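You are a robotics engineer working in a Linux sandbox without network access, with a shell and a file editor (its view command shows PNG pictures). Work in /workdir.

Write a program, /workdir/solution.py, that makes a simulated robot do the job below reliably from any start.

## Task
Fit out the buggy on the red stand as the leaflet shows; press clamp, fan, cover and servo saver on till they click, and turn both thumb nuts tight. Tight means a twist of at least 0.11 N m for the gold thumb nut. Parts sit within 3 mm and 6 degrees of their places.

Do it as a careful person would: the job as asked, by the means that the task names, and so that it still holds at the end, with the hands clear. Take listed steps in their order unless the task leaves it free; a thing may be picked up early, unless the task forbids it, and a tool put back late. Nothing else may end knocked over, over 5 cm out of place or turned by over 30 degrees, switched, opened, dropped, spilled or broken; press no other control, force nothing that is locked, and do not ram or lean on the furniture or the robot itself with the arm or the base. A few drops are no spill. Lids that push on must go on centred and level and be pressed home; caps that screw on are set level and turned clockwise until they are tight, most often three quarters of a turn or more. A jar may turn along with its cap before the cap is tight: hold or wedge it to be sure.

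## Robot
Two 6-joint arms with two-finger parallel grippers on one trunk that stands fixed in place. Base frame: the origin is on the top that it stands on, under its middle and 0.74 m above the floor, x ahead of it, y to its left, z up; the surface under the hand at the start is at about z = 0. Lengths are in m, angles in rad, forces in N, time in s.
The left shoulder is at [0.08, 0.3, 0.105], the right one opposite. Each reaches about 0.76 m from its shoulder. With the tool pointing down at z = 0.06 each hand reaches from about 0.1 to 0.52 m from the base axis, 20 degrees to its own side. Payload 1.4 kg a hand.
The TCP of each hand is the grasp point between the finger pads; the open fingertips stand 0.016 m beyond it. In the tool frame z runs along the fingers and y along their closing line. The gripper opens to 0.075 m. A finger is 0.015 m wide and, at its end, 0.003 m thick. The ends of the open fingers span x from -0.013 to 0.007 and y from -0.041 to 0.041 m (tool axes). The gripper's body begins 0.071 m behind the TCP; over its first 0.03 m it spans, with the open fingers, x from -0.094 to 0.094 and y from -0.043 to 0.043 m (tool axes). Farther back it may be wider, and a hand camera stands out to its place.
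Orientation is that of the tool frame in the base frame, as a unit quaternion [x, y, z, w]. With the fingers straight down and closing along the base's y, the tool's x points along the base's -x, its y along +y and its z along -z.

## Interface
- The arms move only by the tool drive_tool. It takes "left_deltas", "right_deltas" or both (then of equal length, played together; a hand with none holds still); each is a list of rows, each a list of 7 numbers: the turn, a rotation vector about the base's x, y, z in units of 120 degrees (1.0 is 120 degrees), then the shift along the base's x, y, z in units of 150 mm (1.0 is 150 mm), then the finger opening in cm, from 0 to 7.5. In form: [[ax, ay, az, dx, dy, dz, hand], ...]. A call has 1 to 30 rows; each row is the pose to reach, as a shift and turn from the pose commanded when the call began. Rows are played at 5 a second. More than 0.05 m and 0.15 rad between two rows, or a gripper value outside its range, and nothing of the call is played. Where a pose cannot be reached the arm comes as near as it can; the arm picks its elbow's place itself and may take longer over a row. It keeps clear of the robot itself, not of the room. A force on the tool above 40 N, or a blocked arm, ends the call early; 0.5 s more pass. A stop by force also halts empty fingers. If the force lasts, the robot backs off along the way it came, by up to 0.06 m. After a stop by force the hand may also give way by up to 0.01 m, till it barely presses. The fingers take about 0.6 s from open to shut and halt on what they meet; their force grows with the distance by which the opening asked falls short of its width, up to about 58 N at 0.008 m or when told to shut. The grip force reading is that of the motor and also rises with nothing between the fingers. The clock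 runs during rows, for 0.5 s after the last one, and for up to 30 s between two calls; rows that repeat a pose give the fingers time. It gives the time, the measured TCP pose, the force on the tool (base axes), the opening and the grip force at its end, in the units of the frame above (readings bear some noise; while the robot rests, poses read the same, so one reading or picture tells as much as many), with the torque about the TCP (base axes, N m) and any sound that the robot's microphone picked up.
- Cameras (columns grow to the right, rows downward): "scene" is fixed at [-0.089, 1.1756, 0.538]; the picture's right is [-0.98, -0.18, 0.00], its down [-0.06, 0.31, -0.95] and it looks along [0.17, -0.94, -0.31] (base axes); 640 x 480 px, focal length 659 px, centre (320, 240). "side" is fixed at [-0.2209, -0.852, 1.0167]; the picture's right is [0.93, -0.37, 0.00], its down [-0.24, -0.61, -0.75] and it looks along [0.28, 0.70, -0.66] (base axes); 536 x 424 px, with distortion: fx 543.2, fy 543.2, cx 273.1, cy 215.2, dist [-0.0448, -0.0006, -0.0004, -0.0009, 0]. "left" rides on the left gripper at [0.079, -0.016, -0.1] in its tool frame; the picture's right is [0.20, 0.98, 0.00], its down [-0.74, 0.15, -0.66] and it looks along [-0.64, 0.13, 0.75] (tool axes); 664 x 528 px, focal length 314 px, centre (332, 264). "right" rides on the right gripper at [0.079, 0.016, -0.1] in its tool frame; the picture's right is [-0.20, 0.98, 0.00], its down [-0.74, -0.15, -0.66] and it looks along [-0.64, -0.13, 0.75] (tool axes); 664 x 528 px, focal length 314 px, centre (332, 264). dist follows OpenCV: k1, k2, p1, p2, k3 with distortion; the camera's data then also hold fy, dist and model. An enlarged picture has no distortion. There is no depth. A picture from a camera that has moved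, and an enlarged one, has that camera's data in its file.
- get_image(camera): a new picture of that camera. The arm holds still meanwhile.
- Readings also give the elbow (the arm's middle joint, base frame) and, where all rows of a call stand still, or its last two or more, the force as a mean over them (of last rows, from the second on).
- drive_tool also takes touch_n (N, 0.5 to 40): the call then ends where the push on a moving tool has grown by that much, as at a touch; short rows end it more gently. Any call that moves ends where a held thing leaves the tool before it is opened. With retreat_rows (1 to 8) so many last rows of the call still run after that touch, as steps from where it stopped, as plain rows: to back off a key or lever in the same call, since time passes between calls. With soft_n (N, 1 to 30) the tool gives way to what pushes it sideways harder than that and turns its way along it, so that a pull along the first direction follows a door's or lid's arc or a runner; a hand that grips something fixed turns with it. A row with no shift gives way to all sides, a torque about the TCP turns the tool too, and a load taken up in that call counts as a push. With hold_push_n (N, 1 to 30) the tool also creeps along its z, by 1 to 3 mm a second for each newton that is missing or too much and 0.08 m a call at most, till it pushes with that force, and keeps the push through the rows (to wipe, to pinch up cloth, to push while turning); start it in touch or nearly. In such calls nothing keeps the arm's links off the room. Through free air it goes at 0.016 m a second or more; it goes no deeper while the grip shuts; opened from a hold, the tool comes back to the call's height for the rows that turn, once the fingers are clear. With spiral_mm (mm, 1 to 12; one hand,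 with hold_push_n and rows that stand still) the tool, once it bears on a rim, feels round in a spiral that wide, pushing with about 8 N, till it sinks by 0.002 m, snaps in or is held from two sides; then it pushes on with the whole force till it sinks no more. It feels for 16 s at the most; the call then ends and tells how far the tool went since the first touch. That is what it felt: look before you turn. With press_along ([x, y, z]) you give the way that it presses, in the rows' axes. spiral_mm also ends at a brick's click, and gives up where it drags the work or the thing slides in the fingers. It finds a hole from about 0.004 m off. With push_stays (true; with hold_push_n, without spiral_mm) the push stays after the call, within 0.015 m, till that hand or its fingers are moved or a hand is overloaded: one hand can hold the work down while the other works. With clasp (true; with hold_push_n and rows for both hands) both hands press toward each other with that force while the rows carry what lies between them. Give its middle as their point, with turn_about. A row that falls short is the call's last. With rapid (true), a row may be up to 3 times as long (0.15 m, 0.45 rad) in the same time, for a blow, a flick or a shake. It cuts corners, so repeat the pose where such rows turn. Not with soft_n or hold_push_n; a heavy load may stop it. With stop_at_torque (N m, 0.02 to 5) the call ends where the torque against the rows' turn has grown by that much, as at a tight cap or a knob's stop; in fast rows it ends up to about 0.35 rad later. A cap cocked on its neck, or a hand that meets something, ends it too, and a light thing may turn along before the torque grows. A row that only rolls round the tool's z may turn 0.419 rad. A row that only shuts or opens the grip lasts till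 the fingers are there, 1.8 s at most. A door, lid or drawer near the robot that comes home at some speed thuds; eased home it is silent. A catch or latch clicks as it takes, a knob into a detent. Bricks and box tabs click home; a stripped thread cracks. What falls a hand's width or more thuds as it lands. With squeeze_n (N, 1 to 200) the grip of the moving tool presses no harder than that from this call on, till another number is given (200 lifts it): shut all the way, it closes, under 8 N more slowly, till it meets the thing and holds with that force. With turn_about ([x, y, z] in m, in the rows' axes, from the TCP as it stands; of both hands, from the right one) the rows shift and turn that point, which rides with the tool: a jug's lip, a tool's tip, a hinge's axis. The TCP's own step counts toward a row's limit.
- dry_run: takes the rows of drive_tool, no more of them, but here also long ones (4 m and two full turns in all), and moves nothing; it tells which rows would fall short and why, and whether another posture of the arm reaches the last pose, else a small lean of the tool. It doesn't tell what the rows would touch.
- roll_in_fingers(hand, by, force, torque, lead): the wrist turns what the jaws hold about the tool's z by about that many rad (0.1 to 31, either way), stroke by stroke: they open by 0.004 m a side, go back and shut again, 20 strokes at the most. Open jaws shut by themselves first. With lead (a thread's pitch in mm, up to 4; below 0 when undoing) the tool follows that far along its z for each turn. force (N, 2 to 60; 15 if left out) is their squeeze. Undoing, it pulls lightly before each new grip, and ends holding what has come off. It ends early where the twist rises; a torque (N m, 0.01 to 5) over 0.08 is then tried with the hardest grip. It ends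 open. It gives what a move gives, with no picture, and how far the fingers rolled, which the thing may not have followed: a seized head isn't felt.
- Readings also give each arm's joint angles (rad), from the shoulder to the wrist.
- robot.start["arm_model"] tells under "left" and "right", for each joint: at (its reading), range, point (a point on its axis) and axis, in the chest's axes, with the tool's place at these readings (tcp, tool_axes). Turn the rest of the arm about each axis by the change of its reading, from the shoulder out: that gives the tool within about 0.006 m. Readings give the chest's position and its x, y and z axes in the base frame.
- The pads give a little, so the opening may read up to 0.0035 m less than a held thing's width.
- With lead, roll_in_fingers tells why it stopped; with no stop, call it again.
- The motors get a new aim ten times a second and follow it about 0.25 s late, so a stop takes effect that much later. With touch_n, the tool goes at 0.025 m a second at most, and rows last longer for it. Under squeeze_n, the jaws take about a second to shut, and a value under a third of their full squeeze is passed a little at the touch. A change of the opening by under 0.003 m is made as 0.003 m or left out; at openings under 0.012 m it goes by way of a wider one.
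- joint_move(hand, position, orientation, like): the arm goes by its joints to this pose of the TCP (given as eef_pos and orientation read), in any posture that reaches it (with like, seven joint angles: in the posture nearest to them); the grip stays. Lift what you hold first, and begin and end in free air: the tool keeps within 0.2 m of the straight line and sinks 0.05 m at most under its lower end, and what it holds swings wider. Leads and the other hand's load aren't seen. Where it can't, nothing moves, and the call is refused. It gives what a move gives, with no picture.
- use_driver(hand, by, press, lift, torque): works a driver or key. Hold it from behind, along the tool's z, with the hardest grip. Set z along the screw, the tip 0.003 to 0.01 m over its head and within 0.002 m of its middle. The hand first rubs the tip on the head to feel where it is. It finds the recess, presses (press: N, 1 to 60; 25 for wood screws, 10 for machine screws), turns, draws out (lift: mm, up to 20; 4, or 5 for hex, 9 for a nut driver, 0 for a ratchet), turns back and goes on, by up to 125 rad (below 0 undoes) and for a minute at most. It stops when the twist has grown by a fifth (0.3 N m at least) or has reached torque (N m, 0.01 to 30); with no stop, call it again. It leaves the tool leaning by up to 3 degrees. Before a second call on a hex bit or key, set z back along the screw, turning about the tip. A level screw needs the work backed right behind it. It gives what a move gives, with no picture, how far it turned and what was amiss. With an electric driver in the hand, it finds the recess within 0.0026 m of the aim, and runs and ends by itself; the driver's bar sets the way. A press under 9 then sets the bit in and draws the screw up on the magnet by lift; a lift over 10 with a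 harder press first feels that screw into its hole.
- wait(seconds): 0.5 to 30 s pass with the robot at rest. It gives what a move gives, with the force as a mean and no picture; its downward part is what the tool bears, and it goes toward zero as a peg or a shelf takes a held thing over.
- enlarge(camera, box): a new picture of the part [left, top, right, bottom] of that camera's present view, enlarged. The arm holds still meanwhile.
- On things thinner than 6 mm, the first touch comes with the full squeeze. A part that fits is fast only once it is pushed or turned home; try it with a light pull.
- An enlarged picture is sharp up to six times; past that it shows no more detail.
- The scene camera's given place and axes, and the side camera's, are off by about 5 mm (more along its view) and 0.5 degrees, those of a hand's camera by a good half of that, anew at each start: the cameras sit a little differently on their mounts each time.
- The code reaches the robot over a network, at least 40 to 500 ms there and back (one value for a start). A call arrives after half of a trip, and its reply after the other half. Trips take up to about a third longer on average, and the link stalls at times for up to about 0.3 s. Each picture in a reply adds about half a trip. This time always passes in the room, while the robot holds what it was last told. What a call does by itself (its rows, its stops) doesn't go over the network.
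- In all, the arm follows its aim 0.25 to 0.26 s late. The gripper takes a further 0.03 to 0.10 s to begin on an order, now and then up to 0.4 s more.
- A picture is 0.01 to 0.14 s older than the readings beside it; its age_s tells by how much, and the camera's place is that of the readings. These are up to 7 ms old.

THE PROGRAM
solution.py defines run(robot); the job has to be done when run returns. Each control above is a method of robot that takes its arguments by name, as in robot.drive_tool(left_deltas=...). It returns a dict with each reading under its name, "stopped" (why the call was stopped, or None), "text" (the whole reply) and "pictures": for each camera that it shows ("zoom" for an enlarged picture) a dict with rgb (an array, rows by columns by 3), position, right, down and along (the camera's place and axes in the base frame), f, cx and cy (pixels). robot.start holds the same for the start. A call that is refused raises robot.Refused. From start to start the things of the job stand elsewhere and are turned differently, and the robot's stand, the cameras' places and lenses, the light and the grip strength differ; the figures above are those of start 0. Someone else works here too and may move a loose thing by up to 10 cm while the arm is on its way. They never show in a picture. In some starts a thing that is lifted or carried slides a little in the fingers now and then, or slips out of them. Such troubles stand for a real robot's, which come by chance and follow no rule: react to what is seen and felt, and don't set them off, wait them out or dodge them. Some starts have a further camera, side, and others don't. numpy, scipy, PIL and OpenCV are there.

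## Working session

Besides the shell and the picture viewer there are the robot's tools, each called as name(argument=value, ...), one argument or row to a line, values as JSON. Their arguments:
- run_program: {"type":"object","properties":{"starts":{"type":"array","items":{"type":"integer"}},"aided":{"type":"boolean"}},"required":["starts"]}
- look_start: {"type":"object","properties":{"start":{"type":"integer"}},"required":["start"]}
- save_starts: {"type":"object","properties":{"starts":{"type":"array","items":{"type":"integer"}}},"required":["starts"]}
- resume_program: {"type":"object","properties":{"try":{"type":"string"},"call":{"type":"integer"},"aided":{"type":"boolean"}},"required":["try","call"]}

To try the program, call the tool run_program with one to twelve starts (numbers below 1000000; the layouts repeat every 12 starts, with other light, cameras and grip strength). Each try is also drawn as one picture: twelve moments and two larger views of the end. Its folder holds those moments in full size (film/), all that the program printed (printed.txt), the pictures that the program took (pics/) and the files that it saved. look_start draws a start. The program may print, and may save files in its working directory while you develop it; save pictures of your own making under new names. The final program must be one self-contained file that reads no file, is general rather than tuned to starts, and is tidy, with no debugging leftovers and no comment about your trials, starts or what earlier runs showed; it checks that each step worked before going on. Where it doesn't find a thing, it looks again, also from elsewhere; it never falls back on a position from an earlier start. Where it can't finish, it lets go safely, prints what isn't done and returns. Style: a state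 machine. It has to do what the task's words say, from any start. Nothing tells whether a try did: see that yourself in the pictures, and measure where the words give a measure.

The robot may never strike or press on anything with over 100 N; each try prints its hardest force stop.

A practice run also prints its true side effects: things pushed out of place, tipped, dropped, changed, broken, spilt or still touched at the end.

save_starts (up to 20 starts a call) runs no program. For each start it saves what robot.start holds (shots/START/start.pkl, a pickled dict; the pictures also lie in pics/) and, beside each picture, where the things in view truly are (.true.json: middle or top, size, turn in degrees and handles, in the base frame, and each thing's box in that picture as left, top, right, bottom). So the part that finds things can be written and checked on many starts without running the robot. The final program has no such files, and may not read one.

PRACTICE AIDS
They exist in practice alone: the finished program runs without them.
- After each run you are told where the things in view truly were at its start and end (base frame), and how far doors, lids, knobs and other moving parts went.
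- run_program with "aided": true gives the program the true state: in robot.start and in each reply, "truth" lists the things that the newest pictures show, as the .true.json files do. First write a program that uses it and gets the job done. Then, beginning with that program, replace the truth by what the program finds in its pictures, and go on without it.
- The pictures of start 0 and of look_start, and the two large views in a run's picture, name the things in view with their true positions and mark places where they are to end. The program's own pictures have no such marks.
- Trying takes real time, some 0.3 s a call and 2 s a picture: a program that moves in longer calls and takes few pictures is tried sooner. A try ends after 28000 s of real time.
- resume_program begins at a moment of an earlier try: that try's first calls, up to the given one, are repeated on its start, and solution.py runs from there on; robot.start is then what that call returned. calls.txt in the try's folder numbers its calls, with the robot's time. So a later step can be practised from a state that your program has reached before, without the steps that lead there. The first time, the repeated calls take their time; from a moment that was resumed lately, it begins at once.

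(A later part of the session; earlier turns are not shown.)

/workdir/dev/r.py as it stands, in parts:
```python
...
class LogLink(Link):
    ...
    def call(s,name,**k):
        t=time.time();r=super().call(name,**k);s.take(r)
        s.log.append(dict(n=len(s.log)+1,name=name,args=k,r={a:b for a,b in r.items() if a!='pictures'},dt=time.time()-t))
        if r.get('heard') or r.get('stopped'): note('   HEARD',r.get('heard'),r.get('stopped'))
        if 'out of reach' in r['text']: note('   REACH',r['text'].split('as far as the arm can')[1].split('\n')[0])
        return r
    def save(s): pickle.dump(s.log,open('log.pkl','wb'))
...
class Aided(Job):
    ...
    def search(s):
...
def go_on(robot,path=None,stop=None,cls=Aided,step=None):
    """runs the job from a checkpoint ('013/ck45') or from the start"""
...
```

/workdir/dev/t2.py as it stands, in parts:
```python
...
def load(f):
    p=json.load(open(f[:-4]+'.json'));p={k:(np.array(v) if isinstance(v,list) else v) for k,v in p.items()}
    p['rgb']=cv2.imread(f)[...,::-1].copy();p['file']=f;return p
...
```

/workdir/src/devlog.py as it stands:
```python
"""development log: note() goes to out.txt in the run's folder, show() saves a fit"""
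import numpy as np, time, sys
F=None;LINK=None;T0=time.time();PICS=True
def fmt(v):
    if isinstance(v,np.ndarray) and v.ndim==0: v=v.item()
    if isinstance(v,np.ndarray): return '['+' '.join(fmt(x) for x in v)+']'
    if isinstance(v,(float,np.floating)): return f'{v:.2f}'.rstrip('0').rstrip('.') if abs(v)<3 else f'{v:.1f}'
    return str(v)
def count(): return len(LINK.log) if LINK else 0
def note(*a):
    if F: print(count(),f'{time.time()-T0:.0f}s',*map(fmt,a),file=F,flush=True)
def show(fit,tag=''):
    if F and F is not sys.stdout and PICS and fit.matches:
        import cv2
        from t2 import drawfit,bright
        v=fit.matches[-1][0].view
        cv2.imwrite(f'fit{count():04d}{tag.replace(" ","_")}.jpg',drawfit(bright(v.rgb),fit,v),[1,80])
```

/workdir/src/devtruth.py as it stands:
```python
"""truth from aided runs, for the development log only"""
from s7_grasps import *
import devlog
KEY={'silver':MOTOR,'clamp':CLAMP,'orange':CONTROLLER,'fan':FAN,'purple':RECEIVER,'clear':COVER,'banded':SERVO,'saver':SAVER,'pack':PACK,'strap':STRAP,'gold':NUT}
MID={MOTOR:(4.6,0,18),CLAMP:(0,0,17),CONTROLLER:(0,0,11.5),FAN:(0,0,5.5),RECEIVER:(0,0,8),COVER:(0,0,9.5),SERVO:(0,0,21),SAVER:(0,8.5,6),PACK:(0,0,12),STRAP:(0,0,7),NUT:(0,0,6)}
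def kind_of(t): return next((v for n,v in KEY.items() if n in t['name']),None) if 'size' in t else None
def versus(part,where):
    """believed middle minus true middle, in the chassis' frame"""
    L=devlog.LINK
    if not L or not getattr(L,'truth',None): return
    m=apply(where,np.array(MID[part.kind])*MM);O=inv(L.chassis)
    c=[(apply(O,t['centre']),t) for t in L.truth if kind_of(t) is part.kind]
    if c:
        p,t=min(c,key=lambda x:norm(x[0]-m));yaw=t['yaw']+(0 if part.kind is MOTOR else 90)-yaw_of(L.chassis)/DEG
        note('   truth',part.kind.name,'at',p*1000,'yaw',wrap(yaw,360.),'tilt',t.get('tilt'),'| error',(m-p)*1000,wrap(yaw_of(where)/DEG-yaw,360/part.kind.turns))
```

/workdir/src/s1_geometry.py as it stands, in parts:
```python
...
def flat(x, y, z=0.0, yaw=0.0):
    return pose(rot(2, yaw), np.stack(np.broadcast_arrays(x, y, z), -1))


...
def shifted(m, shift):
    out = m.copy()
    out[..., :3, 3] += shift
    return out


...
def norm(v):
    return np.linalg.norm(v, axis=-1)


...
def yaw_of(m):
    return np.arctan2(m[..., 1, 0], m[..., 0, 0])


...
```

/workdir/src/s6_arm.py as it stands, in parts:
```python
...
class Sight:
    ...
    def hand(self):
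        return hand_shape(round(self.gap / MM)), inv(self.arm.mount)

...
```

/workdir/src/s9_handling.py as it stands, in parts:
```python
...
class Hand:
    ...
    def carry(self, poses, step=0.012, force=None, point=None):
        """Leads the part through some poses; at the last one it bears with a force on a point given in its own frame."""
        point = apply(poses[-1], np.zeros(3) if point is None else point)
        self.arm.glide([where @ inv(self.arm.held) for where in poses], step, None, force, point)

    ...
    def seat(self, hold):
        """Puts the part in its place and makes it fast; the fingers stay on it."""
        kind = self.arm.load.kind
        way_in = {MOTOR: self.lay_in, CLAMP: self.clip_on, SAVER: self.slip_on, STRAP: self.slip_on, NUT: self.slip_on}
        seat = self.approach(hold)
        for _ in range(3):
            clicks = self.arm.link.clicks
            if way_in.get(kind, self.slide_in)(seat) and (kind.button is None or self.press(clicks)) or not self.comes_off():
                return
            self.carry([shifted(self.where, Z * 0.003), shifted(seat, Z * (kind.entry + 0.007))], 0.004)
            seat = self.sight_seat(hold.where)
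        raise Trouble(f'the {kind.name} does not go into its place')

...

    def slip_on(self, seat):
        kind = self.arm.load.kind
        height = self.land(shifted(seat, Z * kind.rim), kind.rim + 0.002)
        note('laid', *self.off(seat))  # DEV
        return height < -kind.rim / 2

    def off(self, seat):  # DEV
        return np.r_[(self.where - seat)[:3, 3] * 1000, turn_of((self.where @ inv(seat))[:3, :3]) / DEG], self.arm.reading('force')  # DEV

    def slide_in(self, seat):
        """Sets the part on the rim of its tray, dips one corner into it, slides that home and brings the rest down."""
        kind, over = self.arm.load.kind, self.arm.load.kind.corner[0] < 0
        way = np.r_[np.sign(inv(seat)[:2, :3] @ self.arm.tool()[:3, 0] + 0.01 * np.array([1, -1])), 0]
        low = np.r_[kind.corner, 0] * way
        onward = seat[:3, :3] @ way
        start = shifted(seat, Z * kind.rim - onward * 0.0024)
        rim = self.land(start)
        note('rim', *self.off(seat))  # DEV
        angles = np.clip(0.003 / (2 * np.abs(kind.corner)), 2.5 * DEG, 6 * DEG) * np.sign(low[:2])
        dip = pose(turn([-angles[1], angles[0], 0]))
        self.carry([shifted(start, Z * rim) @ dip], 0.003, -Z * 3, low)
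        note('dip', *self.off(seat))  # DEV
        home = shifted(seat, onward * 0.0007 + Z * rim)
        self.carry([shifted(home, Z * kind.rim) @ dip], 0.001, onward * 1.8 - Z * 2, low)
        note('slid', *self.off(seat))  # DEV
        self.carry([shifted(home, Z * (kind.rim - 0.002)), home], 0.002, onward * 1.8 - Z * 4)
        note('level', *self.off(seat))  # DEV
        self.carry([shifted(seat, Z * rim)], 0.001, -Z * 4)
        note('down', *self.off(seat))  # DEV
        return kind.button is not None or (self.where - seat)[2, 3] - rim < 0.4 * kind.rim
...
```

```bash
cd /workdir
python - <<'E'
def sub(f,a,b,n=1):
    s=open(f).read();assert a in s,(f,a);open(f,'w').write(s.replace(a,b,n))
f='src/s9_handling.py';s=open(f).read();a=s.index('    def slip_on');b=s.index('    def off(')
open(f,'w').write(s[:a]+'''    def slip_on(self, seat):
        """Taps the part on its studs, each time where its holes are the most likely to meet them, till it sinks."""
        kind = self.arm.load.kind
        guesses = np.random.default_rng(0).normal(size=(400, 3)) * (0.0013, 0.0013, 0.004 * (kind is STRAP))
        chances, bias = np.ones(len(guesses)), np.zeros(3)

        def nearness(a, b):
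            return np.exp(-(norm((a - b) * (1, 1, 0.08 * (kind is STRAP))) / 0.0011) ** 2)

        for _ in range(14):
            aim = guesses[(nearness(guesses[:, None], guesses) @ chances).argmax()] - bias
            rim = seat @ flat(*aim[:2], kind.rim, aim[2])
            above = shifted(rim, Z * 0.003)
            self.carry([shifted(self.where, Z * max(0, (above - self.where)[2, 3])), above, rim], 0.0015)
            here = inv(seat) @ self.where
            self.carry([seat @ flat(*here[:2, 3], kind.rim - 0.001, yaw_of(here))] * 2, 0.002, -Z * 3.5)
            here = inv(seat) @ self.where
            tried = np.r_[here[:2, 3], yaw_of(here)]
            note('hop', (aim + bias) * 1000, *self.off(seat))  # DEV
            if here[2, 3] < kind.rim - 0.001:
                self.carry([seat @ flat(*tried[:2], max(kind.rim - 0.005, 0), tried[2])] * 2, 0.002, -Z * 4)
                note('sunk', *self.off(seat))  # DEV
                if (self.where - seat)[2, 3] < max(kind.rim - 0.0032, 0.0015):
                    return True
            chances *= 1 - 0.75 * nearness(guesses, tried)
            bias += 0.35 * (tried - aim - bias)
        return False

'''+s[b:])
sub(f,"""        way_in = {MOTOR: self.lay_in, CLAMP: self.clip_on, SAVER: self.slip_on, STRAP: self.slip_on, NUT: self.slip_on}""",
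"""        way_in = {MOTOR: self.lay_in, CLAMP: self.clip_on, SAVER: self.slip_on, STRAP: self.strap_on, NUT: self.slip_on}""")
sub(f,"    def off(",'''    def strap_on(self, seat):
        if not self.slip_on(seat):
            return False
        here = inv(seat) @ self.where
        self.carry([seat @ flat(*here[:2, 3], 0, yaw_of(here))], 0.0015, -Z * 4)
        note('down', *self.off(seat))  # DEV
        return (self.where - seat)[2, 3] < 0.003

    def off(''')
E
cat > solution.py <<'E'
import sys; sys.path.insert(0,'/workdir/dev')
from r import *
def run(robot):
    j=go_on(robot,'023/ck244',lambda j,n:j.step==10 and n=='release' or j.setbacks>2)
    a=j.hand.arm;L=a.link
    def tr(): return [(t['centre'],t['yaw'],t.get('tilt'),t.get('foot_top_z')) for t in L.truth if 'gold' in t['name'] or 'strap' in t['name']]
    note(tr(),a.q)
    for k in range(3):
        r=L.call('roll_in_fingers',hand=a.hand,by=6.3,force=15,torque=.15,lead=.8);note(r['text'].split('right_eef' if a.hand=='left' else 'xxx')[0],r['text'][-400:],tr())
    L.save()
E
```

```text
(no output)
```

resume_program(
  try="023_start11",
  call=244,
  aided=true,
)

```text
start 11: the program ran to its end; ended at 649 s after 56 calls; force stops 0; side effects: none; picture: runs/024_start11/film.png
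truly, at the start (base frame, m): silver buggy motor middle [0.269, -0.157, 0.018], turned -8.0 degrees; orange speed controller middle [0.31, -0.077, 0.012], turned 32.0 degrees; purple receiver middle [0.428, 0.025, 0.008], turned 163.0 degrees; red banded servo middle [0.185, 0.246, 0.021], turned -100.0 degrees; long stick pack middle [0.117, -0.137, 0.012], turned -33.0 degrees; blue battery strap middle [0.368, -0.269, 0.007], turned 89.0 degrees; red finned motor clamp middle [0.448, -0.23, 0.013], turned 95.0 degrees; black cooling fan middle [0.272, 0.206, 0.006], turned -175.0 degrees; clear receiver cover middle [0.162, 0.324, 0.01], turned -164.0 degrees; white servo saver middle [0.37, -0.011, 0.006], turned 55.0 degrees; gold thumb nut middle [0.378, 0.317, 0.006], turned -20.0 degrees; gold thumb nut middle [0.384, -0.087, 0.006], turned 109.0 degrees; club address label middle [0.45, -0.358, 0.075], turned -90.0 degrees; label feeder middle [0.476, -0.358, 0.038], turned -90.0 degrees; front right buggy wheel middle [0.357, 0.175, 0.062], turned to -0.0 degrees (shut 0.0, open 360.0); boxed shocks middle [0.292, -0.32, 0.011], turned -90.0 degrees
truly, at the end (base frame, m): silver buggy motor middle [0.269, -0.157, 0.018], turned -8.0 degrees; orange speed controller middle [0.31, -0.077, 0.012], turned 32.0 degrees; purple receiver middle [0.428, 0.025, 0.008], turned 163.0 degrees; red banded servo middle [0.302, 0.12, 0.064], turned -90.0 degrees; long stick pack middle [0.236, 0.044, 0.055], turned -90.0 degrees; blue battery strap middle [0.233, 0.044, 0.074], turned -90.0 degrees; red finned motor clamp middle [0.448, -0.23, 0.013], turned 95.0 degrees; black cooling fan middle [0.272, 0.206, 0.006], turned -175.0 degrees; clear receiver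 cover middle [0.162, 0.324, 0.01], turned -164.0 degrees; white servo saver middle [0.292, 0.128, 0.086], turned -89.0 degrees; gold thumb nut middle [0.234, -0.036, 0.08], turned -160.0 degrees; gold thumb nut middle [0.384, -0.087, 0.006], turned 109.0 degrees; buggy chassis middle [0.27, 0.053, 0.076], turned -90.0 degrees; rear left buggy wheel middle [0.184, -0.086, 0.062], turned to -0.0 degrees (shut 0.0, open 360.0); rear right buggy wheel middle [0.358, -0.085, 0.062], turned to -0.0 degrees (shut 0.0, open 360.0); front left buggy wheel middle [0.182, 0.174, 0.062], turned to -0.0 degrees (shut 0.0, open 360.0)
truly, parts that move: front right buggy wheel turns from 0 (shut) to 360 (open) degrees: -0 at the start, -0 to -0 on the way, 0 at the end; front left buggy wheel turns from 0 (shut) to 360 (open) degrees: -0 at the start, -0 to -0 on the way, -0 at the end; rear right buggy wheel turns from 0 (shut) to 360 (open) degrees: -0 at the start, -0 to -0 on the way, -0 at the end; rear left buggy wheel turns from 0 (shut) to 360 (open) degrees: -0 at the start, -0 to -0 on the way, -0 at the end; brown spares carton left bottom flap turns from 90 (shut) to 0 (open) degrees: 0 at the start, 0 to 0 on the way, 0 at the end; brown spares carton left wall turns from 90 (shut) to 0 (open) degrees: 2 at the start, 2 to 2 on the way, 2 at the end; brown spares carton front bottom flap turns from 90 (shut) to 0 (open) degrees: 0 at the start, 0 to 0 on the way, 0 at the end
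```

```bash
cd /workdir && grep -v "s buggy\|found" runs/024*/out.txt | cut -c1-400
```

```text
244 6s MOVE strap right 0.04 6.0 > 0.24 6.0 True tip [0 0 5.0] w 11.5
247 11s part strap 0 514 [-0 0 0] [0 0 -0]
247 11s TROUBLE the strap is not where it was
250 12s CHECKPOINT choose 9
250 12s MOVE strap right 0.65 6.0 > 0.24 6.0 True tip [0 0 5.0] w 11.5
252 13s part strap 0.98 406 [0.23 0.3 -0.54] [0 0.09 0.02]
252 13s    truth strap at [132.0 -248.0 7.0] yaw -178.0 tilt 0 | error [0.24 0.3 -0.54] 0.02
258 16s grip [-1.17 -0.43 0.12] 11.0 11.5 49.8 [-1 -0.1 0.2]
259 17s lifted 11.0 [-1.2 -0.6 -0.9] [-0.56 0.35 -1.67]
260 17s CHECKPOINT seat 9
262 21s load strap 0.91 360 [-0.67 -0.02 0.56] [0.07 -0.37 -0.23]
265 23s load strap 0.94 398 [-0.34 0.04 0.11] [0.08 -0.17 -0.12]
265 24s    truth strap at [-36.0 0 93.0] yaw 0 tilt 1 | error [0.27 -0.37 0.95] 0.02
268 26s hop [0.07 -0.11 0.37] [0.13 -0 7.9 -0.11 -0.16 0.11] [1.3 1.1 0.5]
269 27s sunk [0.96 -1.03 2.72 -0.22 0.1 -0.13] [-1 -1.2 0.6]
270 27s down [0.14 -0.55 0.47 -0.17 0.04 -0.03] [1.2 1.1 2.6]
275 31s part strap 0.97 509 [-0.47 -0.06 0.01] [0.52 -1.01 0.16]
275 31s    truth strap at [-37.0 0 74.0] yaw 0 tilt 0 | error [0.41 -0.12 0.01] 0.16
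276 31s CHECKPOINT choose 10
276 35s MOVE thumb nut left 0 0 > 0 0 True tip [0 0 3] w 20.0
279 38s part thumb nut 0.82 316 [-0.6 -0.66 0.29] [-0.02 0.03 1.53]
279 38s    truth thumb nut at [108.0 272.0 6.0] yaw 70.0 tilt 0 | error [-0.6 -0.65 0.29] 1.53
285 41s grip [0.62 -0.08 0.23] 18.7 20.0 49.9 [1 -0.7 0]
286 41s lifted 18.7 [-0.2 -0.3 -1] [-0.99 -0.68 -0.15]
287 42s CHECKPOINT seat 10
289 45s load thumb nut 0.59 267 [0.32 0.15 -0.11] [0.07 0.03 -0.04]
292 47s load thumb nut 0.72 228 [0.07 0.14 -0.13] [-0.07 -0.2 0.02]
292 48s    truth thumb nut at [-36.0 -79.0 90.0] yaw 14.0 tilt 1 | error [-0.28 -0.68 0.45] 1.2
295 50s hop [-0.05 -0.05 0] [-1.94 -0.46 4.5 -0.09 0.28 -0.4] [-0.4 -0.6 2.8]
296 51s sunk [-2.63 -0.95 4.5 -0.15 0.24 -0.41] [1.4 -2.7 6.8]
297 51s CHECKPOINT release 10
297 51s [([0.233, 0.045, 0.074], -90.0, 0, [0.067, 0.081]), ([0.234, -0.035, 0.081], -76.0, 0, [0.075, 0.087]), ([0.384, -0.087, 0.006], 109.0, 0, [0.0, 0.012])] [-1.21 0.37 1.49 1.27 -0.01 1.65]
298 73s clock: 589.2
left_eef_pos: [0.2342, -0.0283, 0.1037]
left_orientation: [0.982, 0.186, 0.002, -0.022]
left_force: [0.5, -1.6, 0.3]
left_mean force: [0.82, -1.31, 0.78]
left_wrist_torque: [0.01, 0.0, 0.03]
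left_opening: 0.0747
left_gripper_force: 0.1
left_joint angles: [1.206, 0.417, 0.0, 1.407, 1.36, 1.581, -1.56]
left_elbow: [0.1049, 0.1809, 0.3461]
 ht_force: [-0.2, -0.3, 0.1]
right_mean force: [-0.02, 0.01, 0.08]
right_wrist_torque: [-0.03, -0.03, -0.03]
right_opening: 0.026
right_gripper_force: 0.0
right_joint angles: [-0.901, -0.304, 0.0, 1.203, 1.299, 1.593, 0.003]
right_elbow: [0.0238, -0.2541, 0.357]
chest position: [-0.0001, 0.0001, 0.1049]
chest axes: [[1.0, 0.0, 0.0], [0.0, 1.0, 0.0], [0.0, 0.0, 1.0]]
fingers rolled: 1.571
strokes: 2 [([0.233, 0.044, 0.074], -90.0, 0, [0.067, 0.081]), ([0.234, -0.036, 0.08], -160.0, 0, [0.074, 0.086]), ([0.384, -0.087, 0.006], 109.0, 0, [0.0, 0.012])]
299 86s    HEARD None the grip shut on nothing
299 86s clock: 646.2
left_eef_pos: [0.2406, -0.0258, 0.1063]
left_orientation: [0.285, 0.958, 0.033, -0.007]
left_force: [-0.4, 0.5, 0.3]
left_mean force: [-0.32, 0.5, -0.51]
left_wrist_torque: [0.01, 0.0, -0.01]
left_opening: 0.0
left_gripper_force: 0.0
left_joint angles: [1.031, 0.621, 0.0, 1.089, 1.484, 1.609, 0.452]
left_elbow: [0.1492, 0.151, 0.32]
 ight_mean force: [0.02, -0.19, -0.15]
right_wrist_torque: [0.03, 0.03, 0.0]
right_opening: 0.026
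right_gripper_force: 0.1
right_joint angles: [-0.901, -0.304, 0.0, 1.203, 1.299, 1.593, 0.003]
right_elbow: [0.0238, -0.2541, 0.357]
chest position: [-0.0001, 0.0001, 0.1049]
chest axes: [[1.0, 0.0, 0.0], [0.0, 1.0, 0.0], [0.0, 0.0, 1.0]]
fingers rolled: 0.0
strokes: 0
stopped: the grip shut on nothing [([0.233, 0.044, 0.074], -90.0, 0, [0.067, 0.081]), ([0.234, -0.036, 0.08], -160.0, 0, [0.074, 0.086]), ([0.384, -0.087, 0.006], 109.0, 0, [0.0, 0.012])]
300 87s    HEARD None the jaws are shut, and hold nothing
300 87s clock: 648.4
left_eef_pos: [0.2406, -0.0258, 0.1063]
left_orientation: [0.286, 0.958, 0.033, -0.007]
left_force: [0.1, 0.3, -0.8]
left_mean force: [-0.25, 0.69, -0.4]
left_wrist_torque: [0.01, 0.0, -0.01]
left_opening: 0.0
left_gripper_force: 0.1
left_joint angles: [1.031, 0.621, 0.0, 1.089, 1.484, 1.609, 0.452]
left_elbow: [0.1492, 0.151, 0.32]
 e: [-0.01, -0.27, -0.02]
right_wrist_torque: [-0.01, -0.02, 0.0]
right_opening: 0.026
right_gripper_force: 0.0
right_joint angles: [-0.901, -0.304, 0.0, 1.203, 1.299, 1.593, 0.003]
right_elbow: [0.0238, -0.2541, 0.357]
chest position: [-0.0001, 0.0001, 0.1049]
chest axes: [[1.0, 0.0, 0.0], [0.0, 1.0, 0.0], [0.0, 0.0, 1.0]]
fingers rolled: 0.0
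strokes: 0
stopped: the jaws are shut, and hold nothing [([0.233, 0.044, 0.074], -90.0, 0, [0.067, 0.081]), ([0.234, -0.036, 0.08], -160.0, 0, [0.074, 0.086]), ([0.384, -0.087, 0.006], 109.0, 0, [0.0, 0.012])]
```

```bash
cd /workdir; wc -l src/*.py dev/*.py; ls runs | tail -5
```

```text
    17 src/devlog.py
    15 src/devtruth.py
    93 src/s11_job.py
   179 src/s1_geometry.py
   172 src/s2_shapes.py
   233 src/s3_models.py
   176 src/s4_vision.py
   141 src/s5_planning.py
   274 src/s6_arm.py
   435 src/s7_grasps.py
   118 src/s8_sighting.py
   227 src/s9_handling.py
    19 dev/b1.py
    21 dev/b2.py
    40 dev/b3.py
    22 dev/d1.py
    21 dev/d2.py
    23 dev/d3.py
    27 dev/d4.py
     4 dev/d5.py
    31 dev/d6.py
    15 dev/d7.py
     7 dev/dry.py
    12 dev/e1.py
    15 dev/e2.py
     8 dev/e3.py
    25 dev/e4.py
    26 dev/f1.py
    43 dev/g1.py
    28 dev/g2.py
     7 dev/g3.py
    13 dev/g4.py
     9 dev/g5.py
    36 dev/h1.py
    12 dev/h2.py
    19 dev/k1.py
     6 dev/l.py
    31 dev/layouts.py
    94 dev/lib0.py
     7 dev/m.py
    13 dev/mont.py
     8 dev/p0.py
    69 dev/p1.py
    13 dev/p2.py
    94 dev/r.py
    90 dev/t2.py
    27 dev/tools.py
    97 dev/x.py
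    82 dev/y.py
  3194 total
020_start1
021_start11
022_start11
023_start11
024_start11
```

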